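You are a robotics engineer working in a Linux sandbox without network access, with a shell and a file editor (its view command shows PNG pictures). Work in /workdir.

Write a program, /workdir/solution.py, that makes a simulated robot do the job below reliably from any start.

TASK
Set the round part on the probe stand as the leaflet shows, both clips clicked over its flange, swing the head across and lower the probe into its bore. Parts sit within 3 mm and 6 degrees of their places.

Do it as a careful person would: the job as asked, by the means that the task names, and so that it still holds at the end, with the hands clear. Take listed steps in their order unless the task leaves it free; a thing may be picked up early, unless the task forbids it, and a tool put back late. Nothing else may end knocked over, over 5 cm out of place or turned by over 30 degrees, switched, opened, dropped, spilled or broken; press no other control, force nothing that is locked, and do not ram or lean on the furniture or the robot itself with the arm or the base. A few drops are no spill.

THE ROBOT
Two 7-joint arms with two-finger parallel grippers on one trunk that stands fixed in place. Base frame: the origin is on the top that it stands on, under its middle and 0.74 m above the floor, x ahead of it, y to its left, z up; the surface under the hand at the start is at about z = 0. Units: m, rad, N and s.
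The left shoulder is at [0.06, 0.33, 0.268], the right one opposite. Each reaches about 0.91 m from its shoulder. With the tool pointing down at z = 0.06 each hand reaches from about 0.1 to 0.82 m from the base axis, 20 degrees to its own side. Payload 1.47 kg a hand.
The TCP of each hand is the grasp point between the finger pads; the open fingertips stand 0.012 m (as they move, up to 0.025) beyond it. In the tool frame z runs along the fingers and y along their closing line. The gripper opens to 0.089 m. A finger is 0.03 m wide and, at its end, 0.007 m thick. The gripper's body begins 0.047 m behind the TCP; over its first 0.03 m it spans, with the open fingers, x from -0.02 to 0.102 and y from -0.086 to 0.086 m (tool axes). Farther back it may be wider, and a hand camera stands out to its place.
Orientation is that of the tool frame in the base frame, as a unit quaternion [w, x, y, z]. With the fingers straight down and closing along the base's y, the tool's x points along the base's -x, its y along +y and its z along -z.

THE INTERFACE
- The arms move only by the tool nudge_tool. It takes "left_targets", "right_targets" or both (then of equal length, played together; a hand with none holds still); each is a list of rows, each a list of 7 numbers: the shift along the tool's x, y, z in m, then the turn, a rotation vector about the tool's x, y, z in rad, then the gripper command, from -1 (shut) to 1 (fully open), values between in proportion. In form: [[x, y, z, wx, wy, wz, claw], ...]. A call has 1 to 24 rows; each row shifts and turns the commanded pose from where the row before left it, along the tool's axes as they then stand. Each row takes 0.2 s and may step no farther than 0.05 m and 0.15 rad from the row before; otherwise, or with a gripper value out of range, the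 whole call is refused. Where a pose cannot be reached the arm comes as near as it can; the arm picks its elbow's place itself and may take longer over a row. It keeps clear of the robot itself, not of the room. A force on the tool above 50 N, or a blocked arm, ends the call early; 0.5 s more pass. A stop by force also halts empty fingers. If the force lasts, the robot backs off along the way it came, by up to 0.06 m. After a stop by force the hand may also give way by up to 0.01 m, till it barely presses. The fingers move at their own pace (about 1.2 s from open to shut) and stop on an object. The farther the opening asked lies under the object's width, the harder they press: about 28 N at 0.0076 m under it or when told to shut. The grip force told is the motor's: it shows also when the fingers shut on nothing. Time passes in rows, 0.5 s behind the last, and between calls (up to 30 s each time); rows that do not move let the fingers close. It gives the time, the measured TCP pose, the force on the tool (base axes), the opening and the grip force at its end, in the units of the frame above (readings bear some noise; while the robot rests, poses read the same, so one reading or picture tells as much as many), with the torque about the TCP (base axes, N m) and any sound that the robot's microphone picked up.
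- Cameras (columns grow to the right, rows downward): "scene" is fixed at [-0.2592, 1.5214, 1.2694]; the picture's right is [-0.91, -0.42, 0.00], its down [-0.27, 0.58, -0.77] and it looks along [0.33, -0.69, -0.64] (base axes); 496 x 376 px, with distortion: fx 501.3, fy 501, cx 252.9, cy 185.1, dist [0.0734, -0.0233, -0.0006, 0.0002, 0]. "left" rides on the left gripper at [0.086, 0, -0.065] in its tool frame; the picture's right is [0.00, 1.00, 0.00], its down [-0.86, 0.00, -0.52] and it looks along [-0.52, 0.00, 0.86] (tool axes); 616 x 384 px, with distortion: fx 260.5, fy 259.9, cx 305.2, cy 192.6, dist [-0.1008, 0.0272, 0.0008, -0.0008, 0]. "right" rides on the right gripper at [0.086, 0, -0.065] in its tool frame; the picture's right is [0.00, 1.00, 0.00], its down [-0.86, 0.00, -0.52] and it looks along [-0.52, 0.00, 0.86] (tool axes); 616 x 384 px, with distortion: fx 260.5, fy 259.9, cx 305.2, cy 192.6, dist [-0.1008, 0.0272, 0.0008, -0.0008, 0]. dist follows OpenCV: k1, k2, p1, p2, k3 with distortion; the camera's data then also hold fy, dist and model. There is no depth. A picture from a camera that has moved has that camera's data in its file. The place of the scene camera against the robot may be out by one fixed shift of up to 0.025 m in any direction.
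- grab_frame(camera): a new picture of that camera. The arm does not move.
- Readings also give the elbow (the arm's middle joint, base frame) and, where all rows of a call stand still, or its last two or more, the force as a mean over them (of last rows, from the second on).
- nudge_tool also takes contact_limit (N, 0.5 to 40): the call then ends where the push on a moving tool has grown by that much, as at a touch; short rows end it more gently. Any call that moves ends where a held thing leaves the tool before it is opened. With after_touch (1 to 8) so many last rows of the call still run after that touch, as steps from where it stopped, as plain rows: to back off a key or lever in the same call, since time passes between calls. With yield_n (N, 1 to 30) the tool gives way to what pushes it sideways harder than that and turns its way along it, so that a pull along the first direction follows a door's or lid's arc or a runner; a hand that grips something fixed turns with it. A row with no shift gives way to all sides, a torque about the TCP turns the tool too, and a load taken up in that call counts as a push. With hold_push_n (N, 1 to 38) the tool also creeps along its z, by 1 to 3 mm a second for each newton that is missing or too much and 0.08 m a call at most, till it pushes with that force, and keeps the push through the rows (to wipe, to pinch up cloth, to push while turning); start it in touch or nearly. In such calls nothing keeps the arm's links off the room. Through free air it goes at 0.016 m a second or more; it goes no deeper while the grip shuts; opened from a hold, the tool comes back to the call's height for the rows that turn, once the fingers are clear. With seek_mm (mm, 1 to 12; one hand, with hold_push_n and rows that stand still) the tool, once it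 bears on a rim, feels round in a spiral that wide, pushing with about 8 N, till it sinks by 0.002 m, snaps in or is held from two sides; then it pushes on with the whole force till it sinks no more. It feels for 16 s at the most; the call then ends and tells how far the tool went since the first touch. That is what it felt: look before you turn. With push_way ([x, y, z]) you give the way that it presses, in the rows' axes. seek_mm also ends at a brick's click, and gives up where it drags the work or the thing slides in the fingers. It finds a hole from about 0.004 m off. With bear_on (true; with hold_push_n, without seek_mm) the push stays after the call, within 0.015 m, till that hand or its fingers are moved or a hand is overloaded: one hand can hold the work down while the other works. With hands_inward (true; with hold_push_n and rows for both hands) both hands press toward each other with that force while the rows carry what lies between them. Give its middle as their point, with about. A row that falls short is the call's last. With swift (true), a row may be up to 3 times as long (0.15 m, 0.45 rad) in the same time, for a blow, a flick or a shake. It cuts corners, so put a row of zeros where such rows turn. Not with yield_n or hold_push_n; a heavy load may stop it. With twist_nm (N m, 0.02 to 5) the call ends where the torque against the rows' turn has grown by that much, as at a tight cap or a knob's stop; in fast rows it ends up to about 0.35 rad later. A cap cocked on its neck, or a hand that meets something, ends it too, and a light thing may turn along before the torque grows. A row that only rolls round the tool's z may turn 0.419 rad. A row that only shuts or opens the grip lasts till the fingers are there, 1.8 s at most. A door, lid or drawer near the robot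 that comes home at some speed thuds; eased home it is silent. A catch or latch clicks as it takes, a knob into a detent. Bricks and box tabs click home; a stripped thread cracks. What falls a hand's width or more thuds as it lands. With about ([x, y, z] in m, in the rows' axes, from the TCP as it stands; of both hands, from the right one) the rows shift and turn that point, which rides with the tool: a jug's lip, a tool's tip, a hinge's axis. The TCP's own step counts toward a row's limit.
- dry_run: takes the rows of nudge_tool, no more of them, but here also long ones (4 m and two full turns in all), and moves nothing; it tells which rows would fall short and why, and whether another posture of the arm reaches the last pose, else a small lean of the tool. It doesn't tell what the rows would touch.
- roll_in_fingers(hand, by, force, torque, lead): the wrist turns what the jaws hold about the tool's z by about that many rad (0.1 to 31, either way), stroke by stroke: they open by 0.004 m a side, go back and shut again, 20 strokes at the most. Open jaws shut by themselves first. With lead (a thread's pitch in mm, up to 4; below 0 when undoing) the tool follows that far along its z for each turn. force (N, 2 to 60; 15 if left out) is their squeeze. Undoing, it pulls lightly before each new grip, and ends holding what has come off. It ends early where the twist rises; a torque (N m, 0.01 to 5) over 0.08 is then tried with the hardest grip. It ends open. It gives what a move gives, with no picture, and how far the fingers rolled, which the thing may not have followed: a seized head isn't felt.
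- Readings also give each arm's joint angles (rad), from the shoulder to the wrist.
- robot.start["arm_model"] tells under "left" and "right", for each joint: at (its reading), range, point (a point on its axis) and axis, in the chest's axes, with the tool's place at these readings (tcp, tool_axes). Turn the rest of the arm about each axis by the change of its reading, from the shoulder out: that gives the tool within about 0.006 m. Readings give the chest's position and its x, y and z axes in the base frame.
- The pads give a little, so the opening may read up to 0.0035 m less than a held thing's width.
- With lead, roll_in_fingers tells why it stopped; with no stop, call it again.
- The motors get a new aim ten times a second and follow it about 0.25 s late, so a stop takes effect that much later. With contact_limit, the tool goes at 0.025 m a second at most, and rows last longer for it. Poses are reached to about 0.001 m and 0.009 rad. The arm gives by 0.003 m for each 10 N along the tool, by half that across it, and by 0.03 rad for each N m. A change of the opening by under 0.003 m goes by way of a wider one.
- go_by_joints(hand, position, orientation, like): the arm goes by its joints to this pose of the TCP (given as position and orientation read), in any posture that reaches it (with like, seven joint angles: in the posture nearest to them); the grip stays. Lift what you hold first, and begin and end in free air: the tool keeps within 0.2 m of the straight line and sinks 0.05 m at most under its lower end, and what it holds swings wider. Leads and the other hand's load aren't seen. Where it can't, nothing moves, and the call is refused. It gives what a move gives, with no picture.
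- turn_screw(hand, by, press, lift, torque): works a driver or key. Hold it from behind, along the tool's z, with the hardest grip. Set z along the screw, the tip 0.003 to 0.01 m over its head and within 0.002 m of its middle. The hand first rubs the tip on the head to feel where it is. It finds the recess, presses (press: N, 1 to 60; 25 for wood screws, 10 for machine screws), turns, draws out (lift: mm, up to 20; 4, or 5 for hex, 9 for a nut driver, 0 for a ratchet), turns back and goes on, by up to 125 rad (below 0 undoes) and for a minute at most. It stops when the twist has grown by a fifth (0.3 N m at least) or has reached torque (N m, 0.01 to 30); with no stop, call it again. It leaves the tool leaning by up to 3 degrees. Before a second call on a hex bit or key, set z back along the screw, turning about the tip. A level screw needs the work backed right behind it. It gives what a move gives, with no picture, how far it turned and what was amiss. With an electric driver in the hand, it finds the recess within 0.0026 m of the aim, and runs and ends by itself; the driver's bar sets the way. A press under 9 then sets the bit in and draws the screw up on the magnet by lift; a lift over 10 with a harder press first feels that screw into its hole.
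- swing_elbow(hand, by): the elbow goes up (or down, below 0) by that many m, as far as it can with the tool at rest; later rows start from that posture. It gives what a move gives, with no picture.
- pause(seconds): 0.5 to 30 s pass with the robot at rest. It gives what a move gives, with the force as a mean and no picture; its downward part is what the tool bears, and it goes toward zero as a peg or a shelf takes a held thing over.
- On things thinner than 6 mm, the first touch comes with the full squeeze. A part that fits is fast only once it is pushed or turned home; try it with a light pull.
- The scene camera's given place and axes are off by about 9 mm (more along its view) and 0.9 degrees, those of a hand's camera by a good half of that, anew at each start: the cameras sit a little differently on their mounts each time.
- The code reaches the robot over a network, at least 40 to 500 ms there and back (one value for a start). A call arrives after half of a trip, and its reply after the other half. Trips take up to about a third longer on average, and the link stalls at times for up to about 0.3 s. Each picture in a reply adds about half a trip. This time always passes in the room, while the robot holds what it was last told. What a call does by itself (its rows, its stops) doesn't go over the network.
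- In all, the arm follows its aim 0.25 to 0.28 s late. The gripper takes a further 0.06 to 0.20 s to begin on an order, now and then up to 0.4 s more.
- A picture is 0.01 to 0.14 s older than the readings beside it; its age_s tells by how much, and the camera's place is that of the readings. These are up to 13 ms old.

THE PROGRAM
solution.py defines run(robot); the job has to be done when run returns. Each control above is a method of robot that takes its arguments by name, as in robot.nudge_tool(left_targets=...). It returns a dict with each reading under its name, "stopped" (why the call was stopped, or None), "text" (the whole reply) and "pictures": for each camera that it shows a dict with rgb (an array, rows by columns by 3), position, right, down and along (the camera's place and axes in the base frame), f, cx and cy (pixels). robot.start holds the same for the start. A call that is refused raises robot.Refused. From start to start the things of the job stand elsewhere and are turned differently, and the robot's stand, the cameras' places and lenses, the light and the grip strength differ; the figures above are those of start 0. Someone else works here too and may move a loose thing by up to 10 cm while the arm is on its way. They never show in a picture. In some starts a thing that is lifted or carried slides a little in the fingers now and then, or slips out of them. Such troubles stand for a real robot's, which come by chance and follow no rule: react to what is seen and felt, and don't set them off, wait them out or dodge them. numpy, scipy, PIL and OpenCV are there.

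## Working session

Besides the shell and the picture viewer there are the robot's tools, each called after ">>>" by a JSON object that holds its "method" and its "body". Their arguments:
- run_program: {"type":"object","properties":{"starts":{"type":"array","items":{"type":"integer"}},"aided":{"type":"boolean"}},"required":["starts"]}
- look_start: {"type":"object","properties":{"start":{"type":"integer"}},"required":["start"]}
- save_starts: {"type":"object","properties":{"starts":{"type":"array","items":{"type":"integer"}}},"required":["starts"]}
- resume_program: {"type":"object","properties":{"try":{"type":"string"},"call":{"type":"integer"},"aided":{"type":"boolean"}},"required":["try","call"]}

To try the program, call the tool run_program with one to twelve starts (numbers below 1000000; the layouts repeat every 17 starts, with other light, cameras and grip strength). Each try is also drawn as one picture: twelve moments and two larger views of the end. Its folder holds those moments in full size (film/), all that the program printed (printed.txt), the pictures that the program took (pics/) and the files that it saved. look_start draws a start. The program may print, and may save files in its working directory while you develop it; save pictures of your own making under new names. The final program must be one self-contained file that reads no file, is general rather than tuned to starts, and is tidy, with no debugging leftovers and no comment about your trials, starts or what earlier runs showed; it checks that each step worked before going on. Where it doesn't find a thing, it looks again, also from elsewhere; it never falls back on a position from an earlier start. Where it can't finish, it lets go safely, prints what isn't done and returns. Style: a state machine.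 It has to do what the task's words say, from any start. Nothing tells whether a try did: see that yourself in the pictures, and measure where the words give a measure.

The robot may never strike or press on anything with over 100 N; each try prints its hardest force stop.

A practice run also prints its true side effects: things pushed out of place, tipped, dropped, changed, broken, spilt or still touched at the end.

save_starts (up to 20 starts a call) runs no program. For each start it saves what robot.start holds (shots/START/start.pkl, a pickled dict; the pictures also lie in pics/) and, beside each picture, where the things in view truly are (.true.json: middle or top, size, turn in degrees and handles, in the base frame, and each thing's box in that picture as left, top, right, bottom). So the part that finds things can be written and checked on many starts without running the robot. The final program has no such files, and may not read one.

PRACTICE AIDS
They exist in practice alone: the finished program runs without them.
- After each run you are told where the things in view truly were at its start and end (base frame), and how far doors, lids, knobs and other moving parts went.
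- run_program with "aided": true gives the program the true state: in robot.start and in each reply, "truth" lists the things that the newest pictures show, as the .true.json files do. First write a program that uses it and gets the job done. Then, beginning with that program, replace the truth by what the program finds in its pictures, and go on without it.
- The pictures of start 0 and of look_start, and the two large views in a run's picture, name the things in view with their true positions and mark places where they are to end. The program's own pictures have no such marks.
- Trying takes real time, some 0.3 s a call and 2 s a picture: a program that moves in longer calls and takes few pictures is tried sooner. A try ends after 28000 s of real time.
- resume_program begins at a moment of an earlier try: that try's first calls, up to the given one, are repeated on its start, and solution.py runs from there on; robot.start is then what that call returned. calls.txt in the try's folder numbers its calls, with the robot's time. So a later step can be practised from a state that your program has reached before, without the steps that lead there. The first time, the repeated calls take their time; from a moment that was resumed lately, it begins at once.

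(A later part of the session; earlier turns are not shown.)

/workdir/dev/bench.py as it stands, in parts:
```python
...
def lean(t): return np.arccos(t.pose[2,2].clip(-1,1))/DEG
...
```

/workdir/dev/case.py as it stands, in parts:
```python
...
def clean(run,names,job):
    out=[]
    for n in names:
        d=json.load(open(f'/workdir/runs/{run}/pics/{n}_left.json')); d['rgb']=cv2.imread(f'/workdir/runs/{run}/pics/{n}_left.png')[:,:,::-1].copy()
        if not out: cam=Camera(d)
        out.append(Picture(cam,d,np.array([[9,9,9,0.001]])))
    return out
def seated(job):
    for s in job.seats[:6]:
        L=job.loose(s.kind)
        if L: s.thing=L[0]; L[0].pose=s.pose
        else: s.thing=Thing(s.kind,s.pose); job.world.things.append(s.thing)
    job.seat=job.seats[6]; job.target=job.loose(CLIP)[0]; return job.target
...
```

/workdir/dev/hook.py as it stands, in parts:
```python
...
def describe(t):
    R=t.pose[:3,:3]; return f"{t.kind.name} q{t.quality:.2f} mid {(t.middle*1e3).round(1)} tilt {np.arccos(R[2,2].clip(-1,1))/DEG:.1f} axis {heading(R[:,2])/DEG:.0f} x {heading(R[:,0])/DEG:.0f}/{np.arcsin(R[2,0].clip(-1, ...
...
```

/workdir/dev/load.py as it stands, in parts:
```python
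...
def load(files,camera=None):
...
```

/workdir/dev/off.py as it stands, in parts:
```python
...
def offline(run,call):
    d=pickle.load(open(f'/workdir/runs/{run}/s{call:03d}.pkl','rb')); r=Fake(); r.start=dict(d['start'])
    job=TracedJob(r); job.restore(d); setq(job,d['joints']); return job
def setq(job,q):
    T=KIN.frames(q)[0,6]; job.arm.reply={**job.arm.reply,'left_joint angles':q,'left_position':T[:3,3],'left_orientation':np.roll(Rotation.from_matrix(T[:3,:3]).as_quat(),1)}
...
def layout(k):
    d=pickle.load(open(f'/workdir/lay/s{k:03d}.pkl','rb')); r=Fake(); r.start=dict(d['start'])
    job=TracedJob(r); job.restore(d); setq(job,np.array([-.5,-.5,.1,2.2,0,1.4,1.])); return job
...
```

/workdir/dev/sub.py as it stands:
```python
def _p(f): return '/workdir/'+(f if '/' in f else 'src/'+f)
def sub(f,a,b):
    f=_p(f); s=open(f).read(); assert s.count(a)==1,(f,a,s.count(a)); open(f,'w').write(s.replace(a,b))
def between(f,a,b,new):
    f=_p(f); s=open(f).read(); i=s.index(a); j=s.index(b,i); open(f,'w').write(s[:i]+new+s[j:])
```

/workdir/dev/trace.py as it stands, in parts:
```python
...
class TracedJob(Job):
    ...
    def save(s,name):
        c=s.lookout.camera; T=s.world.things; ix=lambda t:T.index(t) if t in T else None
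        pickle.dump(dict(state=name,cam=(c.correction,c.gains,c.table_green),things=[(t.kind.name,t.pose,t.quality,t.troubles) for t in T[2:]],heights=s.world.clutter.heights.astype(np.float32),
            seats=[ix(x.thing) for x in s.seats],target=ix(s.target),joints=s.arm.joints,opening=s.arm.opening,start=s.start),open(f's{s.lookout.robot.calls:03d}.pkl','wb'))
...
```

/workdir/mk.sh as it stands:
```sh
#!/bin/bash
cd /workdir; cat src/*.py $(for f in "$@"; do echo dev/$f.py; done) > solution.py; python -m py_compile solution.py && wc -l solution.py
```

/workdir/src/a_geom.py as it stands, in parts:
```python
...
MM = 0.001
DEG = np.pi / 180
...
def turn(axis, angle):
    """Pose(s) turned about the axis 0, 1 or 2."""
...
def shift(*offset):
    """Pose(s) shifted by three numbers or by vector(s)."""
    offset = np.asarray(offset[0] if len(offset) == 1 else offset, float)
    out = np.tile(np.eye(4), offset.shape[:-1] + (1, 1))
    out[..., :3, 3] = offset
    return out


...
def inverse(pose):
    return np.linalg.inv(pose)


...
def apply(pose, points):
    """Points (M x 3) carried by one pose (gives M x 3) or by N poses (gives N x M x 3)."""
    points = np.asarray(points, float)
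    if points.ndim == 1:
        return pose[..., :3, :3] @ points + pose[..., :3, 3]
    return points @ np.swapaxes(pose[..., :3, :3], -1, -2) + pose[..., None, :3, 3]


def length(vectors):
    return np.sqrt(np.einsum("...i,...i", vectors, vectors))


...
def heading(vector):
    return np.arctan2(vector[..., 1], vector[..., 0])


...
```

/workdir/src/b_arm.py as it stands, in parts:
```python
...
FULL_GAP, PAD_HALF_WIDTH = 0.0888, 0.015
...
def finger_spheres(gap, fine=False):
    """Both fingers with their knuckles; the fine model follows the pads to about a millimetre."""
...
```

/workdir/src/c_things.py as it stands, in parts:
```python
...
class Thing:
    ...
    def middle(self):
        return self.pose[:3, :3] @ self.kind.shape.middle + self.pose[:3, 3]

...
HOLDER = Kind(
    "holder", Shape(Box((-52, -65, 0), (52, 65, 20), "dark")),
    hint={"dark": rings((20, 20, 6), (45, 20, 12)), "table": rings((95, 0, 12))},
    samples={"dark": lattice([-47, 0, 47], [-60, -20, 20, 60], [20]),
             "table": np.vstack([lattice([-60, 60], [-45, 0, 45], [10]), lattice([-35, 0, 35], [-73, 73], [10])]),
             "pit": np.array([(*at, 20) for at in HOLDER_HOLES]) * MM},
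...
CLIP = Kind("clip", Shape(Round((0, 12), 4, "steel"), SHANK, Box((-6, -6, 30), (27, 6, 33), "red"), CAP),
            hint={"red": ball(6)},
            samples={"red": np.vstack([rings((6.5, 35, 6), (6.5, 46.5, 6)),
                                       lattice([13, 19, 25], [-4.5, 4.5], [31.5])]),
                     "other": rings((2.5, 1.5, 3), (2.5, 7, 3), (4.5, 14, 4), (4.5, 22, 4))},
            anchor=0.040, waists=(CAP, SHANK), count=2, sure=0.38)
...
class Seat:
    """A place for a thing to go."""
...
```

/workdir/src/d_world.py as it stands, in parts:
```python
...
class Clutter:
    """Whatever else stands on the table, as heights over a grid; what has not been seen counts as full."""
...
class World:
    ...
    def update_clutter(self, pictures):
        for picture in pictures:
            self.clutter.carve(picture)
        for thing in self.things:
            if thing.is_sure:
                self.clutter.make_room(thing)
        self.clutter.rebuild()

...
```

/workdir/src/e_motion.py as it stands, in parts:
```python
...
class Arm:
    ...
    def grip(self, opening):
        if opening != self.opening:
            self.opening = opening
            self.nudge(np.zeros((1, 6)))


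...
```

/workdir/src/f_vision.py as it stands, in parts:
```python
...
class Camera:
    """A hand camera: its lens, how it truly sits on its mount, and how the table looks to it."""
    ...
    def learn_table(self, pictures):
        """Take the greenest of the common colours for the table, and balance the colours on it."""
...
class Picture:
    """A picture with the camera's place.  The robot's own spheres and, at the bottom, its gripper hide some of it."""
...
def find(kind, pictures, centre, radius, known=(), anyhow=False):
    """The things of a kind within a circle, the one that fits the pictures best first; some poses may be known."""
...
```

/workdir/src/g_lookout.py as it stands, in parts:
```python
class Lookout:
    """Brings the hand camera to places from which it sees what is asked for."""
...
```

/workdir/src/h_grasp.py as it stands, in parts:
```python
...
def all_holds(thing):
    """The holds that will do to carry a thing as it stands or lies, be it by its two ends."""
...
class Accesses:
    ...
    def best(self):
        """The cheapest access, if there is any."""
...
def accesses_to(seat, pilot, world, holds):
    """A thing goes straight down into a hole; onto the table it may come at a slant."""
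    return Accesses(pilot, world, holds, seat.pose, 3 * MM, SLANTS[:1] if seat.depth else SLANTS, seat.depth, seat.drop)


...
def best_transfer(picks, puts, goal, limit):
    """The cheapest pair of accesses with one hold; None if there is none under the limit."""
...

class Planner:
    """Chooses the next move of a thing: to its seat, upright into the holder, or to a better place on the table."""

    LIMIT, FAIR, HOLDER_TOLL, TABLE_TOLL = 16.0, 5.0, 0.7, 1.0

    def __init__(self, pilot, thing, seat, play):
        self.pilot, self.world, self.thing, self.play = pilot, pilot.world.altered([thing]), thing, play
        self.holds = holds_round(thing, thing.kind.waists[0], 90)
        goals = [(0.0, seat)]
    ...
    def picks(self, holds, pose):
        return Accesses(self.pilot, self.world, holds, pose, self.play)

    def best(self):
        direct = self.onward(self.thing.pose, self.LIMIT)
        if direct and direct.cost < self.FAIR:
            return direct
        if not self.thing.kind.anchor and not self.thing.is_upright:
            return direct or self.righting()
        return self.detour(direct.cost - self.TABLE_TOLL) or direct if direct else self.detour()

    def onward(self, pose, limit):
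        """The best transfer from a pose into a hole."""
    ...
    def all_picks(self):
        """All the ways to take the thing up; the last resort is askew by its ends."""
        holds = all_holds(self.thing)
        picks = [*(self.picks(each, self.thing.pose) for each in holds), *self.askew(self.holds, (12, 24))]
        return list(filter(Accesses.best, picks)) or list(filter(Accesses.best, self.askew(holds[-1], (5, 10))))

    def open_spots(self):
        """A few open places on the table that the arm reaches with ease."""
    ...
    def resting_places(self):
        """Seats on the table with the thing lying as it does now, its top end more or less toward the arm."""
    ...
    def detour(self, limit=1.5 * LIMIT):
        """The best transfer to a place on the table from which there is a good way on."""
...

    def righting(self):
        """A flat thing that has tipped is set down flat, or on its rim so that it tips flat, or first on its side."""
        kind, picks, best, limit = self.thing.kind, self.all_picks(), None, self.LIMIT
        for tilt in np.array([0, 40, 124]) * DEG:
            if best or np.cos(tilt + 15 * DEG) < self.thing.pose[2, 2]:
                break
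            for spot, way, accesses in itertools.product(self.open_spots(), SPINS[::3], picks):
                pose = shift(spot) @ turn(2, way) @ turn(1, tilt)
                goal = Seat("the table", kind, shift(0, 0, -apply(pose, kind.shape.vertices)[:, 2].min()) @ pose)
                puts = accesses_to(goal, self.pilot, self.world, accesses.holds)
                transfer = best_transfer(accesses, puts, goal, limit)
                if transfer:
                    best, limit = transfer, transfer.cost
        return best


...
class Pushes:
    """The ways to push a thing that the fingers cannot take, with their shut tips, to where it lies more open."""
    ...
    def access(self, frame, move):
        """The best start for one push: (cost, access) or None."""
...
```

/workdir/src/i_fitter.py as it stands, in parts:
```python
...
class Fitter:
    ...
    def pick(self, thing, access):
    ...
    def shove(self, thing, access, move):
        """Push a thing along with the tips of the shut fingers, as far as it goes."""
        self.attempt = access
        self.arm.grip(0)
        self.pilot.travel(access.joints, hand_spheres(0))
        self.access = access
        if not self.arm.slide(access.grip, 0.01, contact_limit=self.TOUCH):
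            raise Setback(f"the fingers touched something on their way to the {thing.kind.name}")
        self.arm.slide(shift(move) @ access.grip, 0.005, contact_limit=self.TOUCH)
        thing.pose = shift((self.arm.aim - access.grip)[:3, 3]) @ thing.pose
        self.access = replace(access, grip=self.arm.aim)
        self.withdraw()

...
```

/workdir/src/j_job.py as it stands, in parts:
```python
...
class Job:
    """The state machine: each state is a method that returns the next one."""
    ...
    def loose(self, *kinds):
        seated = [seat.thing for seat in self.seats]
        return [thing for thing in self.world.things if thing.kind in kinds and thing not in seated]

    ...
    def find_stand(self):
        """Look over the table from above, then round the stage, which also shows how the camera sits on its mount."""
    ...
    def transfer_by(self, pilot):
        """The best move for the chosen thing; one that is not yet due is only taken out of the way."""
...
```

```bash
cd /workdir; export OMP_NUM_THREADS=1; cat > dev/case2.py <<'E'
import sys
ARG=sys.argv[1]; __name__='x'
exec(open('/workdir/dev/case.py').read())
run,k={'a':('049_start144',8),'b':('049_start139',3)}[ARG]
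job=layout(k); t=seated(job); t.pose=pickle.load(open(f'/tmp/{run}.pkl','rb'))
for play in (4*MM,2.5*MM):
    t0=time.process_time()
    pl=Planner(job.pilot,t,job.seat,play)
    print('direct',pl.onward(t.pose,16))
    for h in all_holds(t):
        a=pl.picks(h,t.pose); b=a.best(); print('w',h.width,b and (lean(b),round(a.costs.min(),1),b.lift))
    for g in pl.resting_places():
        o=pl.onward(g.pose,16); print(describe(Thing(CLIP,g.pose)),o and round(o.cost,1))
    print(time.process_time()-t0)
print(Pushes(job.pilot,t).best(),time.process_time()-t0)
E
(timeout 250 python dev/case2.py a > /tmp/a.txt 2>&1 &) ; timeout 250 python dev/case2.py b > /tmp/b.txt 2>&1; sleep 3; cut -c1-200 /tmp/a.txt; echo; cut -c1-200 /tmp/b.txt
```

```text
direct None
w 0.016 (8, np.float64(0.9), array([0.002, 0.005, 0.045]))
w 0.0125 (6, np.float64(0.7), array([0.001, 0.003, 0.045]))
w 0.048 None
clip q1.00 mid [ 96.  636.   18.3] tilt 135.2 axis -97 x 24/-27 None
clip q1.00 mid [ 96.  636.   18.3] tilt 135.2 axis -52 x 69/-27 None
clip q1.00 mid [ 96.  636.   18.3] tilt 135.2 axis -142 x -21/-27 None
clip q1.00 mid [ 96.  636.   18.3] tilt 135.2 axis -7 x 114/-27 None
clip q1.00 mid [ 96.  636.   18.3] tilt 135.2 axis 173 x -66/-27 None
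clip q1.00 mid [ 60.  708.   18.3] tilt 135.2 axis -90 x 31/-27 None
clip q1.00 mid [ 60.  708.   18.3] tilt 135.2 axis -45 x 76/-27 None
clip q1.00 mid [ 60.  708.   18.3] tilt 135.2 axis -135 x -14/-27 None
clip q1.00 mid [ 60.  708.   18.3] tilt 135.2 axis -0 x 121/-27 None
clip q1.00 mid [ 60.  708.   18.3] tilt 135.2 axis 180 x -59/-27 None
clip q1.00 mid [132.  744.   18.3] tilt 135.2 axis -100 x 21/-27 None
clip q1.00 mid [132.  744.   18.3] tilt 135.2 axis -55 x 66/-27 None
clip q1.00 mid [132.  744.   18.3] tilt 135.2 axis -145 x -24/-27 None
clip q1.00 mid [132.  744.   18.3] tilt 135.2 axis -10 x 111/-27 None
clip q1.00 mid [132.  744.   18.3] tilt 135.2 axis 170 x -69/-27 None
4.176607338999999
direct None
w 0.016 (8, np.float64(0.9), array([0.002, 0.005, 0.045]))
w 0.0125 (6, np.float64(0.7), array([0.001, 0.003, 0.045]))
w 0.048 None
clip q1.00 mid [ 96.  636.   18.3] tilt 135.2 axis -97 x 24/-27 None
clip q1.00 mid [ 96.  636.   18.3] tilt 135.2 axis -52 x 69/-27 None
clip q1.00 mid [ 96.  636.   18.3] tilt 135.2 axis -142 x -21/-27 None
clip q1.00 mid [ 96.  636.   18.3] tilt 135.2 axis -7 x 114/-27 None
clip q1.00 mid [ 96.  636.   18.3] tilt 135.2 axis 173 x -66/-27 None
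clip q1.00 mid [ 60.  708.   18.3] tilt 135.2 axis -90 x 31/-27 None
clip q1.00 mid [ 60.  708.   18.3] tilt 135.2 axis -45 x 76/-27 None
clip q1.00 mid [ 60.  708.   18.3] tilt 135.2 axis -135 x -14/-27 None
clip q1.00 mid [ 60.  708.   18.3] tilt 135.2 axis -0 x 121/-27 None
clip q1.00 mid [ 60.  708.   18.3] tilt 135.2 axis 180 x -59/-27 None
clip q1.00 mid [132.  744.   18.3] tilt 135.2 axis -100 x 21/-27 None
clip q1.00 mid [132.  744.   18.3] tilt 135.2 axis -55 x 66/-27 None
clip q1.00 mid [132.  744.   18.3] tilt 135.2 axis -145 x -24/-27 None
clip q1.00 mid [132.  744.   18.3] tilt 135.2 axis -10 x 111/-27 None
clip q1.00 mid [132.  744.   18.3] tilt 135.2 axis 170 x -69/-27 None
4.384233614999999
None 11.781009307000001

direct None
w 0.016 None
w 0.0125 None
w 0.048 None
clip q1.00 mid [396.  144.   16.8] tilt 89.9 axis 151 x -119/68 6.3
clip q1.00 mid [396.  144.   16.8] tilt 89.9 axis -164 x -74/68 5.3
clip q1.00 mid [396.  144.   16.8] tilt 89.9 axis 106 x -164/68 5.5
clip q1.00 mid [396.  144.   16.8] tilt 89.9 axis -119 x -29/68 6.4
clip q1.00 mid [396.  144.   16.8] tilt 89.9 axis 61 x 151/68 5.4
clip q1.00 mid [408.  264.   16.8] tilt 89.9 axis 169 x -101/68 5.9
clip q1.00 mid [408.  264.   16.8] tilt 89.9 axis -146 x -56/68 5.6
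clip q1.00 mid [408.  264.   16.8] tilt 89.9 axis 124 x -146/68 5.6
clip q1.00 mid [408.  264.   16.8] tilt 89.9 axis -101 x -11/68 5.3
clip q1.00 mid [408.  264.   16.8] tilt 89.9 axis 79 x 169/68 6.1
clip q1.00 mid [180.  108.   16.8] tilt 89.9 axis 118 x -151/68 10.2
clip q1.00 mid [180.  108.   16.8] tilt 89.9 axis 163 x -106/68 6.6
clip q1.00 mid [180.  108.   16.8] tilt 89.9 axis 73 x 164/68 7.2
clip q1.00 mid [180.  108.   16.8] tilt 89.9 axis -152 x -61/68 None
clip q1.00 mid [180.  108.   16.8] tilt 89.9 axis 28 x 119/68 5.5
8.020077631
direct None
w 0.016 None
w 0.0125 None
w 0.048 None
clip q1.00 mid [396.  144.   16.8] tilt 89.9 axis 151 x -119/68 6.3
clip q1.00 mid [396.  144.   16.8] tilt 89.9 axis -164 x -74/68 5.3
clip q1.00 mid [396.  144.   16.8] tilt 89.9 axis 106 x -164/68 5.5
clip q1.00 mid [396.  144.   16.8] tilt 89.9 axis -119 x -29/68 6.7
clip q1.00 mid [396.  144.   16.8] tilt 89.9 axis 61 x 151/68 5.4
clip q1.00 mid [408.  264.   16.8] tilt 89.9 axis 169 x -101/68 5.9
clip q1.00 mid [408.  264.   16.8] tilt 89.9 axis -146 x -56/68 5.6
clip q1.00 mid [408.  264.   16.8] tilt 89.9 axis 124 x -146/68 5.6
clip q1.00 mid [408.  264.   16.8] tilt 89.9 axis -101 x -11/68 5.3
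clip q1.00 mid [408.  264.   16.8] tilt 89.9 axis 79 x 169/68 6.1
clip q1.00 mid [180.  108.   16.8] tilt 89.9 axis 118 x -151/68 10.2
clip q1.00 mid [180.  108.   16.8] tilt 89.9 axis 163 x -106/68 6.5
clip q1.00 mid [180.  108.   16.8] tilt 89.9 axis 73 x 164/68 7.2
clip q1.00 mid [180.  108.   16.8] tilt 89.9 axis -152 x -61/68 None
clip q1.00 mid [180.  108.   16.8] tilt 89.9 axis 28 x 119/68 5.5
8.84125472
(Access(grip=array([[ 0.5  , -0.612,  0.612,  0.093],
       [-0.866, -0.354,  0.354,  0.225],
       [ 0.   , -0.707, -0.707,  0.024],
       [ 0.   ,  0.   ,  0.   ,  1.   ]]), lift=array([-0.028, -0.016,  0.032]), joints=array([ 2.127, -0.202,  0.014,  2.932, -0.359,  1.162,  1.367]), hold=None, width=0, opening=0), array([-0.039, 
```

```bash
cd /workdir; python - <<'E'
import cv2,glob,numpy as np,json
fs=sorted(glob.glob('/workdir/runs/049_start139/pics/*_left.png'))
fs=[f for f in fs if int(f.split('/')[-1][:3])>=545][:-5]
print(len(fs))
ims=[]
for f in fs:
    d=json.load(open(f[:-3]+'json')); im=cv2.resize(cv2.imread(f),None,fx=.36,fy=.36,interpolation=cv2.INTER_AREA)
    cv2.putText(im,f.split('/')[-1][:3]+' %d %d %d'%tuple(np.array(d['position'])*1e3),(2,12),0,.42,(0,255,255),1); ims.append(im)
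while len(ims)%8: ims.append(ims[0]*0)
cv2.imwrite('/tmp/m.png',np.vstack([np.hstack(ims[i:i+8]) for i in range(0,len(ims),8)]))
E
awk '{printf "%s:%s:%s ", $1,$2,substr($4,1,2)}' runs/049_start139/calls.txt | tr ' ' '\n' | sed -n '500,840p' | grep -v ':go$' | tr '\n' ' '
```

```text
51
500:1049.6:nu 507:1066.8:gr 508:1068.7:nu 509:1071.2:nu 510:1073.0:nu 511:1075.7:nu 512:1083.9:nu 513:1085.6:nu 514:1089.0:nu 522:1107.2:nu 523:1107.9:gr 528:1117.7:gr 533:1127.6:gr 534:1140.8:nu 536:1143.0:gr 537:1146.8:nu 538:1148.5:nu 539:1149.1:gr 540:1152.6:nu 541:1154.5:nu 542:1156.3:nu 543:1157.7:nu 545:1162.6:nu 546:1163.2:gr 549:1169.4:gr 551:1172.7:gr 556:1183.8:gr 561:1195.0:gr 565:1204.2:gr 567:1210.4:gr 570:1215.8:gr 576:1227.4:gr 582:1238.1:gr 587:1250.2:gr 591:1259.0:gr 592:1269.2:nu 595:1275.7:nu 596:1278.4:nu 601:1288.4:nu 602:1289.1:gr 605:1294.5:gr 609:1301.1:gr 614:1310.5:gr 619:1321.4:gr 623:1329.4:gr 624:1341.2:nu 628:1350.3:nu 629:1355.7:nu 630:1358.8:nu 634:1367.2:nu 635:1367.8:gr 641:1379.4:gr 646:1390.7:gr 652:1404.8:gr 658:1415.8:gr 659:1428.8:nu 663:1438.2:nu 664:1443.5:nu 665:1446.7:nu 669:1455.2:nu 670:1455.8:gr 675:1465.7:gr 680:1475.8:gr 685:1487.7:gr 690:1497.0:gr 691:1511.1:nu 699:1529.8:nu 700:1535.8:nu 701:1537.0:nu 702:1540.2:nu 706:1548.3:nu 707:1549.0:gr 712:1559.0:gr 717:1569.0:gr 723:1583.0:gr 728:1592.6:gr 729:1605.9:nu 737:1624.2:nu 738:1629.7:nu 739:1633.0:nu 743:1641.2:nu 744:1641.8:gr 748:1651.1:gr 753:1661.2:gr 758:1675.5:nu 760:1677.5:gr 766:1688.4:gr 767:1699.4:nu 776:1718.5:nu 777:1724.3:nu 778:1725.8:nu 779:1729.1:nu 783:1737.3:nu 784:1737.8:gr 785:1742.9:nu 789:1751.0:gr 794:1761.1:gr 798:1770.9:gr 802:1779.0:gr 803:1790.1:nu 807:1799.5:nu 808:1805.2:nu 809:1808.5:nu 813:1817.0:nu 814:1817.7:gr 819:1827.5:gr 824:1837.6:gr 831:1853.5:gr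 836:1862.7:gr 
```

View /tmp/m.png

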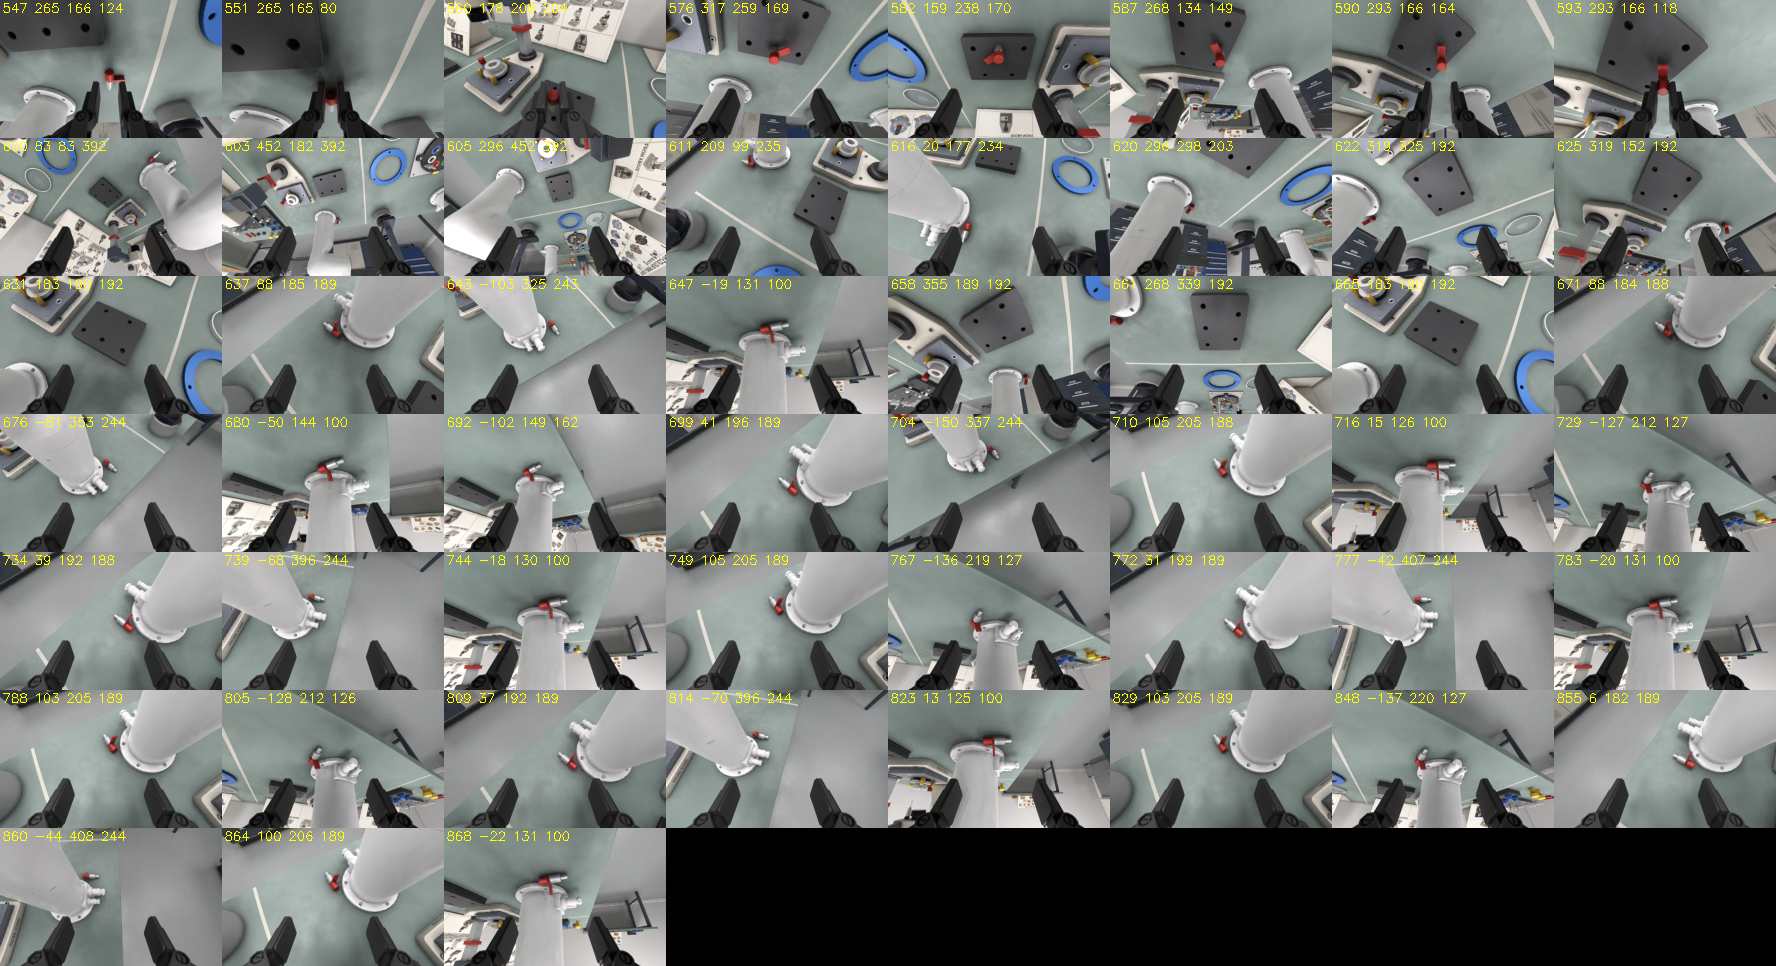

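```bash
cd /workdir; export OMP_NUM_THREADS=1; cat > dev/case3.py <<'E'
import sys
ARG=int(sys.argv[1]); __name__='x'
exec(open('/workdir/dev/case.py').read())
run='049_start139'; job=layout(3); t=seated(job)
cam=clean(run,(868,881,886),job); cam[0].camera.learn_table(cam); cam=cam[0].camera
G=[(637,643,647),(671,676,680),(692,699,704,710,716),(729,734,739,744,749),(767,772,777,783,788),(805,809,814),(829,848,855,860,864),(886,891,898,903)]
for g in G[ARG::2]:
    P=[Picture(cam,{**json.load(open(f'/workdir/runs/{run}/pics/{n}_left.json')),'rgb':cv2.imread(f'/workdir/runs/{run}/pics/{n}_left.png')[:,:,::-1].copy()},np.array([[9,9,9,0.001]])) for n in g]
    F=find(CLIP,P,np.array([.02,.26,0]),0.09,[]); t.pose=F[0].pose; pickle.dump(t.pose,open(f'/tmp/g{g[0]}.pkl','wb'))
    p=Pushes(job.pilot,t).best()
    print(g[0],describe(F[0]),'r',round(length(t.middle[:2]-[.06,.33])*1e3),p and ((p[0].grip[:3,3]*1e3).round(),'lean',lean(p[0]),'z',p[0].grip[:3,2].round(2),'move',(p[1]*1e3).round()),flush=True)
E
(timeout 250 python dev/case3.py 0 > /tmp/a.txt 2>&1 &) ; timeout 250 python dev/case3.py 1 > /tmp/b.txt 2>&1; sleep 5; cat /tmp/a.txt /tmp/b.txt | sort | cut -c1-250; cat dev/why.py | head -40
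```

```text
637 clip q0.48 mid [ 15.  259.   16.4] tilt 84.1 axis 3 x 110/71 r 84 (array([-19., 266.,  26.]), 'lean', 30, 'z', array([-0.04,  0.5 , -0.87]), 'move', array([ 92., -77.,   0.]))
671 clip q0.49 mid [ 14.6 258.2  16.2] tilt 83.9 axis 5 x 110/67 r 85 (array([-19., 264.,  26.]), 'lean', 30, 'z', array([-0.04,  0.5 , -0.87]), 'move', array([ 92., -77.,   0.]))
692 clip q0.55 mid [ 12.3 260.   16.3] tilt 86.7 axis -0 x 98/68 r 85 (array([-22., 266.,  29.]), 'lean', 45, 'z', array([-0.24,  0.66, -0.71]), 'move', array([109., -51.,   0.]))
729 clip q0.59 mid [ 12.1 260.2  16.5] tilt 88.9 axis 1 x 94/66 r 85 (array([-22., 267.,  29.]), 'lean', 45, 'z', array([-0.24,  0.66, -0.71]), 'move', array([109., -51.,   0.]))
767 clip q0.58 mid [ 10.5 260.1  16.5] tilt 88.5 axis 2 x 96/67 r 86 (array([-24., 266.,  29.]), 'lean', 45, 'z', array([-0.24,  0.66, -0.71]), 'move', array([109., -51.,   0.]))
805 clip q0.44 mid [ 10.2 259.6  16.6] tilt 88.9 axis 2 x 94/67 r 86 (array([-25., 267.,  26.]), 'lean', 30, 'z', array([-0.04,  0.5 , -0.87]), 'move', array([ 92., -77.,   0.]))
829 clip q0.55 mid [  8.5 262.   16.4] tilt 87.6 axis -1 x 95/67 r 85 (array([ 93., 226.,  24.]), 'lean', 45, 'z', array([ 0.61,  0.35, -0.71]), 'move', array([-39.,  10.,   0.]))
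886 clip q0.57 mid [  7.8 261.9  16.7] tilt 89.8 axis -0 x 90/67 r 86 (array([ 92., 226.,  24.]), 'lean', 45, 'z', array([ 0.61,  0.35, -0.71]), 'move', array([-39.,  10.,   0.]))
exec(open('/workdir/dev/off.py').read())
def why(job,kind,at,play=2.5*MM,w=0,n_show=4):
    thing=min(job.loose(kind),key=lambda t:length(t.middle[:2]*1e3-at)); world=job.world.altered([thing]); holds=holds_round(thing,kind.waists[w],90 if thing.is_upright else 180)
    A=Accesses(job.pilot,world,holds,thing.pose,play); print('==',describe(thing))
    f=lambda m: f"{len({(s,A.holds.tilts[h]) for s,h in zip(*np.nonzero(m))})}"
    m0=A.room>0; s='tips '+f(m0)
    r=A.room_left(A.grips,A.room,((A.opened,MM),(A.shut,MM))); s+=' fingers '+f(r>0)
    body=np.full(r.shape,-1.); body[r>0]=A.world.clearance(apply(A.grips[r>0],HAND_BODY[:,:3]),HAND_BODY[:,3]); s+=' body '+f(body>4*MM)+' body0 '+f(body>0)
    G={}
    for sp,h in zip(*np.nonzero(body>-8*MM)):
        if (sp,A.holds.tilts[h]) not in G or body[sp,h]>body[sp,G[sp,A.holds.tilts[h]]]: G[sp,A.holds.tilts[h]]=h
    ex=[]
    for (sp,t),h in G.items():
        q=KIN.postures(A.grips[sp,h])
        if len(q):
            nat=job.pilot.is_natural(q); w_,own=job.pilot.link_rooms(KIN.frames(q),hand_spheres(A.opening)); w_=w_-0.012
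            g=(sp,(A.holds.tilts==t)&np.isfinite(A.costs[sp])); way=np.isfinite(A.way_costs(g)).any(); hr=KIN.hand_room(A.grips[sp,h][None],A.hand)[0]
            sc=np.minimum(own,w_)-0.02*~nat; i=sc.argmax(); z=A.grips[sp,h,:3,2]
            cs=apply(A.grips[sp,h],HAND_BODY[:,:3]); j=(A.world.distance(cs)-HAND_BODY[:,3]).argmin(); who=min([(t_.distance(cs[j:j+1])[0],t_.kind.name) for t_ in A.world.things]+[(A.world.clutter.distance(cs[j:j+1])[0],'clutter')])[1]
            ex.append((min(sc[i],body[sp,h]-4*MM),f"lean {np.arccos(-z[2].clip(-1,1))/DEG:.0f} toward {heading(z)/DEG:.0f} cam {'up' if A.grips[sp,h,2,0]>0 else 'down'} body {body[sp,h]*1e3:.0f} ({j} {who}) roll {np.arcsin(A.grips[sp,h,2,1])/DEG:.0f} hand {hr*1e3:.0f} own {own[i]*1e3:.0f} links {w_[i]*1e3:.0f} nat {nat[i]} way {way} room {r[sp,h]*1e3:.1f} q {q[i].round(1)}"))
    print(s)
    for _,e in sorted(ex,reverse=True)[:n_show]: print('   ',e)
if __name__=='__main__':
    for k,kind,at in [(1,PART,(413,451)),(6,PART,(354,500)),(0,PIN,(81,405)),(0,PIN,(161,370))]: why(layout(k),kind,at,n_show=7)
```

```bash
cd /workdir; export OMP_NUM_THREADS=1; python - <<'E'
exec(open('/workdir/dev/sub.py').read())
between('h_grasp.py','    def resting_places(self):','    def detour(self','''    def resting_poses(self):
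        """How the thing may rest on the table: as it does now or, if it is propped up, laid flat on a side."""
        thing, shape = self.thing, self.thing.kind.shape
        if not thing.kind.anchor or abs(thing.pose[2, 2]) < 0.2 or thing.is_upright and thing.kind.is_round:
            return [shift(-thing.middle * [1, 1, 0]) @ thing.pose]
        ups = [heading(thing.pose[2, :2])] if thing.kind.is_round else [np.pi / 2, -np.pi / 2]
        poses = [turn(1, np.pi / 2) @ turn(2, np.pi - up) @ shift(-shape.middle) for up in ups]
        return [shift(0, 0, -apply(pose, shape.vertices)[:, 2].min()) @ pose for pose in poses]

    def resting_places(self):
        """Seats on the table; a lying thing has its top end more or less toward the arm."""
        kind = self.thing.kind
        for spot, pose in itertools.product(self.open_spots(), self.resting_poses()):
            if self.thing.is_upright and kind.is_round:
                yield Seat("the table", kind, shift(spot) @ pose)
                continue
            toward_arm = heading(self.pilot.kinematics.base[:3, 3] - spot) - heading(pose[:3, 2])
            for aside in np.array([0, 45, -45, 90, -90]) * DEG:
                yield Seat("the table", kind, shift(spot) @ turn(2, toward_arm + aside) @ pose, any_spin=False)

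''')
E
grep -n "def resting_poses" -A26 src/h_grasp.py | tail -8
cat > dev/mkstate.py <<'E'
import sys
ARG=sys.argv[1]; __name__='x'
exec(open('/workdir/dev/case.py').read())
run,k,call,last_pics={'a':('049_start144',8,583,(615,618,623,626,630,636,639)),'b':('049_start139',3,623,(637,643,647,671,676,680))}[ARG]
job=layout(k)
def pic(f,cam):
    d=json.load(open(f[:-3]+'json')); d['rgb']=cv2.imread(f)[:,:,::-1].copy(); cam=cam or Camera(d)
    p=Picture(cam,d,np.array([[9,9,9,0.001]])); R=np.array([[0,1,0],[-.857,0,-.515],[-.515,0,.857]]).T; M=shift(Lookout.MOUNT); M[:3,:3]=R
    fs=finger_spheres(FULL_GAP); return Picture(cam,d,np.c_[apply(p.stated@inverse(M),fs[:,:3]),fs[:,3]]),d
fs=sorted(glob.glob(f'/workdir/runs/{run}/pics/*_left.png')); fs=[f for f in fs if not f.split('/')[-1].startswith('000')]
p0,d0=pic(fs[0],None); job.lookout.camera=cam=p0.camera; it=iter(fs)
job.world.things[2:]=[]; job.world.clutter=Clutter(); job.seats=[]; job.stand=None
job.lookout.look=lambda *a,**k: pic(next(it),cam)[0]
job.find_stand(); print([describe(t) for t in job.world.things[2:]])
P=[pic(f'/workdir/runs/{run}/pics/{n}_left.png',cam)[0] for n in last_pics]
job.world.things[4:]=job.loose(HOLDER)
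for s in job.seats[:6]: s.thing=Thing(s.kind,s.pose); job.world.things.append(s.thing)
c={'a':(.212,.459,0),'b':(.01,.262,0)}[ARG]; t=find(CLIP,P,np.array(c),0.07,[])[0]; job.world.things.append(t); job.target=t; job.seat=job.seats[6]
job.world.update_clutter([pic(f,cam)[0] for f in fs[10:] if json.load(open(f[:-3]+'json'))['position'][2]>0.18][::3][:25]); print(describe(t))
d=pickle.load(open(f'/workdir/lay/s{k:03d}.pkl','rb')); job.start=dict(d['start']); job.start['pictures']={'left':{**d0,'rgb':np.zeros(d0['rgb'].shape[:2]+(0,),np.uint8)}}
setq(job,np.array([0,0,0,2,0,1.4,1.]) + (ARG=='a')*0.5)
import os; os.chdir(f'/workdir/runs/{run}'); job.lookout.robot.calls=call; job.save('inspect')
t0=time.process_time(); tr=job.transfer_by(job.pilot); print(tr and (tr.cost,lean(tr.pick),lean(tr.put),describe(Thing(CLIP,tr.goal.pose))),time.process_time()-t0)
E
(timeout 250 python dev/mkstate.py a > /tmp/a.txt 2>&1 &) ; timeout 250 python dev/mkstate.py b > /tmp/b.txt 2>&1; sleep 8; cat /tmp/a.txt /tmp/b.txt | cut -c1-900
```

```text
285-
286-    def detour(self, limit=1.5 * LIMIT):
287-        """The best transfer to a place on the table from which there is a good way on."""
288-        picks, best = self.all_picks(), None
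289-        for goal in self.resting_places() if picks else ():
290-            onward = self.onward(goal.pose, min(limit - 1.5, self.LIMIT))
291-            for accesses in picks if onward else ():
292-                puts = accesses_to(goal, self.pilot, self.world, accesses.holds)
['stand q1.00 mid [313.7 417.9 118.5] tilt 0.0 axis 0 x -0/0', 'head q1.00 mid [364.7 478.4 182. ] tilt 0.0 axis 0 x -0/0', 'holder q0.77 mid [269.2 239.8  10. ] tilt 0.0 axis 0 x 0/0', 'glass insert q0.73 mid [204.9 534.1   7. ] tilt 0.0 axis 175 x 74/0', 'centring pin q0.73 mid [174.9 312.1  18.5] tilt 0.0 axis 27 x -12/-0', 'centring pin q0.65 mid [386.7 233.   18.9] tilt 8.3 axis 112 x 76/-7', 'centring pin q0.52 mid [312.4 126.1  18.5] tilt 0.0 axis 86 x 68/-0', 'round part q0.75 mid [109.4 431.8  12. ] tilt 0.0 axis -1 x 22/-0', 'clip q0.60 mid [174.6 244.4   7.9] tilt 88.6 axis 4 x -86/-7', 'clip q0.59 mid [138.1 165.    3.3] tilt 85.2 axis -5 x -92/-29']
clip q0.76 mid [ 14.5 260.   16.5] tilt 88.8 axis 2 x 95/67
None 4.789568482
```

```bash
cd /workdir; sleep 5; cat /tmp/a.txt | cut -c1-900; python - <<'E'
exec(open('/workdir/dev/sub.py').read())
E
cat > dev/res.py <<'E'
RESUME=[('049_start144',583),('049_start139',623)]
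_begin=begin
def begin(robot,resume):
    near=np.array(robot.start['left_position']); return _begin(robot,resume[0] if near[1]>0.3 and near[0]>0.15 else resume[1])
_restore=TracedJob.restore
def restore(s,d):
    s.arm.last_sound='snap'; return _restore(s,d)
TracedJob.restore=restore
_check=Job.check
def check(s):
    _check(s); return None
Job.check=check
Job.PATIENCE=4
E
ls runs/049_start144 runs/049_start139; cat runs/049_start139/pics/680_left.json; sed -n '618,626p' runs/049_start139/calls.txt
```

```text
runs/049_start139:
calls.txt
film
film.png
pics
printed.txt
s623.pkl
solution.py

runs/049_start144:
calls.txt
film
film.png
pics
printed.txt
s583.pkl
solution.py
{"position": [-0.0505, 0.1445, 0.1005], "right": [-0.8661, 0.4999, -0.0002], "down": [0.2112, 0.3664, 0.9062], "along": [0.4531, 0.7848, -0.4229], "f": 260.5, "cx": 305.2, "cy": 192.6, "fy": 259.9, "dist": [-0.1008, 0.0272, 0.0008, -0.0008, 0], "model": "radial", "age_s": 0.03}618 1320.8 s go_by_joints
619 1321.4 s grab_frame
620 1324.1 s go_by_joints
621 1326.5 s go_by_joints
622 1328.8 s go_by_joints
623 1329.4 s grab_frame
624 1341.2 s nudge_tool
625 1343.5 s go_by_joints
626 1345.4 s go_by_joints
```

```bash
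cd /workdir; sleep 20; cat /tmp/a.txt | cut -c1-1200; pgrep -fa mkstate
```

```text
['stand q1.00 mid [313.4 617.6 118.5] tilt 0.0 axis 0 x 0/0', 'head q1.00 mid [364.3 678.1 182. ] tilt 0.0 axis 0 x 0/0', 'holder q0.76 mid [268.8 439.8  10. ] tilt 0.0 axis 0 x 0/0', 'glass insert q0.79 mid [379.2 481.7   7. ] tilt 0.0 axis 7 x 20/-0', 'centring pin q0.79 mid [239.  521.3  14.2] tilt 53.4 axis -88 x 46/43', 'centring pin q0.71 mid [309.4 310.4  18.9] tilt 8.6 axis 110 x 36/-2', 'centring pin q0.62 mid [271.9 348.4   8.9] tilt 105.6 axis -105 x -15/3', 'round part q0.68 mid [167.8 768.4  12. ] tilt 0.0 axis -64 x 119/0', 'clip q0.58 mid [244.7 328.9   7.9] tilt 91.2 axis 129 x 39/-4', 'clip q0.47 mid [168.6 641.1  17.5] tilt 96.0 axis -126 x -42/48']
clip q0.48 mid [212.5 458.4  17.8] tilt 133.5 axis 166 x -73/-28
None 32.21147713
```

```bash
cd /workdir; export OMP_NUM_THREADS=1; cat > dev/case4.py <<'E'
exec(open('/workdir/dev/off.py').read())
job=offline('049_start144',583); t=job.target
t0=time.process_time()
pl=Planner(job.pilot,t,job.seat,4*MM)
picks=pl.all_picks(); print([(p.holds.width,round(p.costs.min(),1)) for p in picks])
for g in list(pl.resting_places())[:20]:
    o=pl.onward(g.pose,16); r=[]
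    for a in picks if o else ():
        puts=accesses_to(g,job.pilot,pl.world,a.holds); n=np.isfinite(puts.costs+a.costs).sum(); tr=best_transfer(a,puts,g,24); r.append((n,tr and round(tr.cost,1)))
    print(describe(Thing(CLIP,g.pose)),o and round(o.cost,1),r,round(time.process_time()-t0))
E
timeout 200 python dev/case4.py
```

```text
[(np.float64(0.016), np.float64(0.9)), (np.float64(0.0125), np.float64(0.8))]
clip q1.00 mid [ 96. 636.   8.] tilt 90.0 axis -97 x -7/-0 5.6 [(np.int64(11), None), (np.int64(48), None)] 4
clip q1.00 mid [ 96. 636.   8.] tilt 90.0 axis -52 x 38/-0 5.3 [(np.int64(0), None), (np.int64(0), None)] 4
clip q1.00 mid [ 96. 636.   8.] tilt 90.0 axis -142 x -52/-0 7.3 [(np.int64(0), None), (np.int64(0), None)] 6
clip q1.00 mid [ 96. 636.   8.] tilt 90.0 axis -7 x 83/-0 5.0 [(np.int64(0), None), (np.int64(0), None)] 6
clip q1.00 mid [ 96. 636.   8.] tilt 90.0 axis 173 x -97/-0 6.7 [(np.int64(0), None), (np.int64(0), None)] 7
clip q1.00 mid [ 96. 636.   8.] tilt 90.0 axis -97 x 173/0 7.5 [(np.int64(0), None), (np.int64(0), None)] 7
clip q1.00 mid [ 96. 636.   8.] tilt 90.0 axis -52 x -142/0 6.9 [(np.int64(0), None), (np.int64(0), None)] 8
clip q1.00 mid [ 96. 636.   8.] tilt 90.0 axis -142 x 128/0 7.4 [(np.int64(0), None), (np.int64(0), None)] 8
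clip q1.00 mid [ 96. 636.   8.] tilt 90.0 axis -7 x -97/0 None [] 8
clip q1.00 mid [ 96. 636.   8.] tilt 90.0 axis 173 x 83/0 6.7 [(np.int64(0), None), (np.int64(0), None)] 8
clip q1.00 mid [ 60. 708.   8.] tilt 90.0 axis -90 x 0/-0 6.7 [(np.int64(0), None), (np.int64(0), None)] 9
clip q1.00 mid [ 60. 708.   8.] tilt 90.0 axis -45 x 45/-0 5.0 [(np.int64(0), None), (np.int64(0), None)] 9
clip q1.00 mid [ 60. 708.   8.] tilt 90.0 axis -135 x -45/-0 6.8 [(np.int64(0), None), (np.int64(0), None)] 9
clip q1.00 mid [ 60. 708.   8.] tilt 90.0 axis 0 x 90/-0 4.9 [(np.int64(0), None), (np.int64(0), None)] 9
clip q1.00 mid [ 60. 708.   8.] tilt 90.0 axis -180 x -90/-0 6.8 [(np.int64(0), None), (np.int64(0), None)] 10
clip q1.00 mid [ 60. 708.   8.] tilt 90.0 axis -90 x -180/0 6.7 [(np.int64(0), None), (np.int64(0), None)] 10
clip q1.00 mid [ 60. 708.   8.] tilt 90.0 axis -45 x -135/0 5.1 [(np.int64(0), None), (np.int64(0), None)] 11
clip q1.00 mid [ 60. 708.   8.] tilt 90.0 axis -135 x 135/0 7.1 [(np.int64(0), None), (np.int64(0), None)] 11
clip q1.00 mid [ 60. 708.   8.] tilt 90.0 axis 0 x -90/0 6.4 [(np.int64(0), None), (np.int64(0), None)] 12
clip q1.00 mid [ 60. 708.   8.] tilt 90.0 axis -180 x 90/0 None [] 12
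```

```bash
cd /workdir; export OMP_NUM_THREADS=1; python - <<'E'
exec(open('/workdir/dev/sub.py').read())
between('h_grasp.py','    def resting_poses(self):','    def righting(self','''    def resting_poses(self):
        """Poses in which to let go of the thing, each with the one in which it then rests: a propped thing falls flat."""
        thing, kind = self.thing, self.thing.kind
        as_it_is = grounded(kind, turn(2, -heading(thing.pose[:3, 2])) @ thing.pose)
        if not kind.anchor or abs(thing.pose[2, 2]) < 0.2 or thing.is_upright and kind.is_round:
            return [(as_it_is, as_it_is)]
        up = heading(thing.pose[2, :2])
        level, flat = (grounded(kind, turn(1, np.pi / 2) @ turn(2, np.pi - side))
                       for side in (up, np.clip(up, -np.pi / 2, np.pi / 2)))
        return [(level, flat), (as_it_is, flat)]

    def resting_places(self):
        """Seats on the table, each with the pose in which the thing rests there, its top end about toward the arm."""
        kind, is_standing = self.thing.kind, self.thing.is_upright and self.thing.kind.is_round
        for spot, (pose, rest) in itertools.product(self.open_spots(), self.resting_poses()):
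            toward_arm = heading(self.pilot.kinematics.base[:3, 3] - spot)
            for aside in np.array([0] if is_standing else [0, 45, -45, 90, -90]) * DEG:
                frame = shift(spot) @ turn(2, toward_arm + aside)
                yield Seat("the table", kind, frame @ pose, any_spin=is_standing), frame @ rest

    def detour(self, limit=1.5 * LIMIT):
        """The best transfer to a place on the table from which there is a good way on."""
        picks, best = self.all_picks(), None
        for goal, rest in self.resting_places() if picks else ():
            onward = self.onward(rest, min(limit - 1.5, self.LIMIT))
            for accesses in picks if onward else ():
                puts = accesses_to(goal, self.pilot, self.world, accesses.holds)
                transfer = best_transfer(accesses, puts, goal, limit - onward.cost)
                if transfer:
                    best, limit = transfer, transfer.cost + onward.cost
            if best and limit < best.cost + self.FAIR:
                break
        return best

''')
sub('h_grasp.py','''                pose = shift(spot) @ turn(2, way) @ turn(1, tilt)
                goal = Seat("the table", kind, shift(0, 0, -apply(pose, kind.shape.vertices)[:, 2].min()) @ pose)
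''','''                goal = Seat("the table", kind, shift(spot) @ grounded(kind, turn(2, way) @ turn(1, tilt)))
''')
sub('h_grasp.py','''class Planner:''','''def grounded(kind, pose):
    """A pose moved so that the thing touches the table, with its middle over the origin."""
    middle, bottom = apply(pose, kind.shape.middle), apply(pose, kind.shape.vertices)[:, 2].min()
    return shift(-middle[0], -middle[1], -bottom) @ pose


class Planner:''')
sub('i_fitter.py','''        thing.pose = shift((self.arm.aim - access.grip)[:3, 3]) @ thing.pose
''','''        thing.pose = shift((self.arm.aim - access.grip)[:3, 3]) @ thing.pose
        self.world.snags.append(access.grip)        # if it has stayed where it was, the next push is another
''')
E
awk 'length>120{print FILENAME": "FNR}' src/*.py
cat > dev/case4.py <<'E'
exec(open('/workdir/dev/off.py').read())
job=offline('049_start144',583); t=job.target
t0=time.process_time(); tr=job.transfer_by(job.pilot); print(tr and (tr.cost,lean(tr.pick),lean(tr.put),tr.pick.width,describe(Thing(CLIP,tr.goal.pose))),time.process_time()-t0)
E
timeout 100 python dev/case4.py; ./mk.sh hook trace res
```

```text
src/h_grasp.py: 273
(np.float64(2.451041078065647), 37, 37, np.float64(0.0125), 'clip q1.00 mid [ 96.  636.   17.8] tilt 133.5 axis -52 x 69/-28') 10.833527736999999
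2454 solution.py
```

```bash
cd /workdir; python - <<'E'
exec(open('/workdir/dev/sub.py').read())
sub('h_grasp.py','"""Poses in which to let go of the thing, each with the one in which it then rests: a propped thing falls flat."""','"""Poses in which to let go of the thing, each with the one in which it then rests: a leaning thing falls."""')
E
./mk.sh hook trace res
```

```text
2454 solution.py
```

>>> {"method": "resume_program", "body": {"try": "049_start139", "call": 623}}

```text
start 139: the program ran to its end; ended at 1504 s after 84 calls; force stops 0; side effects: none; picture: runs/050_start139/film.png
truly, at the start (base frame, m): glass insert middle [0.205, 0.534, 0.007], turned -24.0 degrees; round part middle [0.109, 0.432, 0.012], turned -171.0 degrees; centring pin middle [0.175, 0.312, 0.019], turned -8.0 degrees; centring pin middle [0.386, 0.234, 0.019], turned -78.0 degrees; centring pin middle [0.312, 0.126, 0.019], turned -60.0 degrees; stage clip middle [0.175, 0.244, 0.007], turned 59.0 degrees; stage clip middle [0.139, 0.164, 0.007], turned 51.0 degrees; blue mandrel middle [0.058, 0.704, 0.025], turned 90.0 degrees; blue mandrel middle [0.112, 0.704, 0.025], turned 90.0 degrees; clear window ring middle [0.436, -0.029, 0.004], turned 90.0 degrees; blue mandrel middle [0.058, 0.65, 0.025], turned 90.0 degrees; datum ball middle [0.166, 0.704, 0.031], turned 90.0 degrees; carrying knob middle [-0.01, 0.718, 0.02], turned 90.0 degrees; blue mandrel middle [0.112, 0.65, 0.025], turned 90.0 degrees; carrying knob middle [-0.01, 0.78, 0.02], turned 90.0 degrees; datum ball middle [0.166, 0.65, 0.031], turned 90.0 degrees
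truly, at the end (base frame, m): glass insert middle [0.265, 0.418, 0.042], turned 7.0 degrees; round part middle [0.265, 0.418, 0.061], turned 72.0 degrees; centring pin middle [0.3, 0.418, 0.047], turned 136.0 degrees; centring pin middle [0.239, 0.444, 0.047], turned -91.0 degrees; centring pin middle [0.239, 0.392, 0.047], turned 26.0 degrees; stage clip middle [0.264, 0.459, 0.052], turned 0.0 degrees; stage clip middle [0.014, 0.26, 0.016], turned -90.0 degrees; pin holder middle [0.269, 0.24, 0.01], turned -90.0 degrees; blue bezel middle [0.276, -0.012, 0.004], turned -90.0 degrees; swivel column middle [0.386, 0.418, 0.118], turned to 0.0 degrees (shut 0.0, open 90.0)
truly, parts that move: small probe head slides from 0 (shut) to 50 (open) mm: 0 at the start, 0 to 0 on the way, 0 at the end; swivel column turns from 0 (shut) to 90 (open) degrees: 0 at the start, 0 to 0 on the way, 0 at the end
setback: the arm is held up on its route
setback: the fingers cannot get at the clip
not done: setting the right clip, swinging the head across, lowering the probe
real 193 cpu 35 seated 6
```

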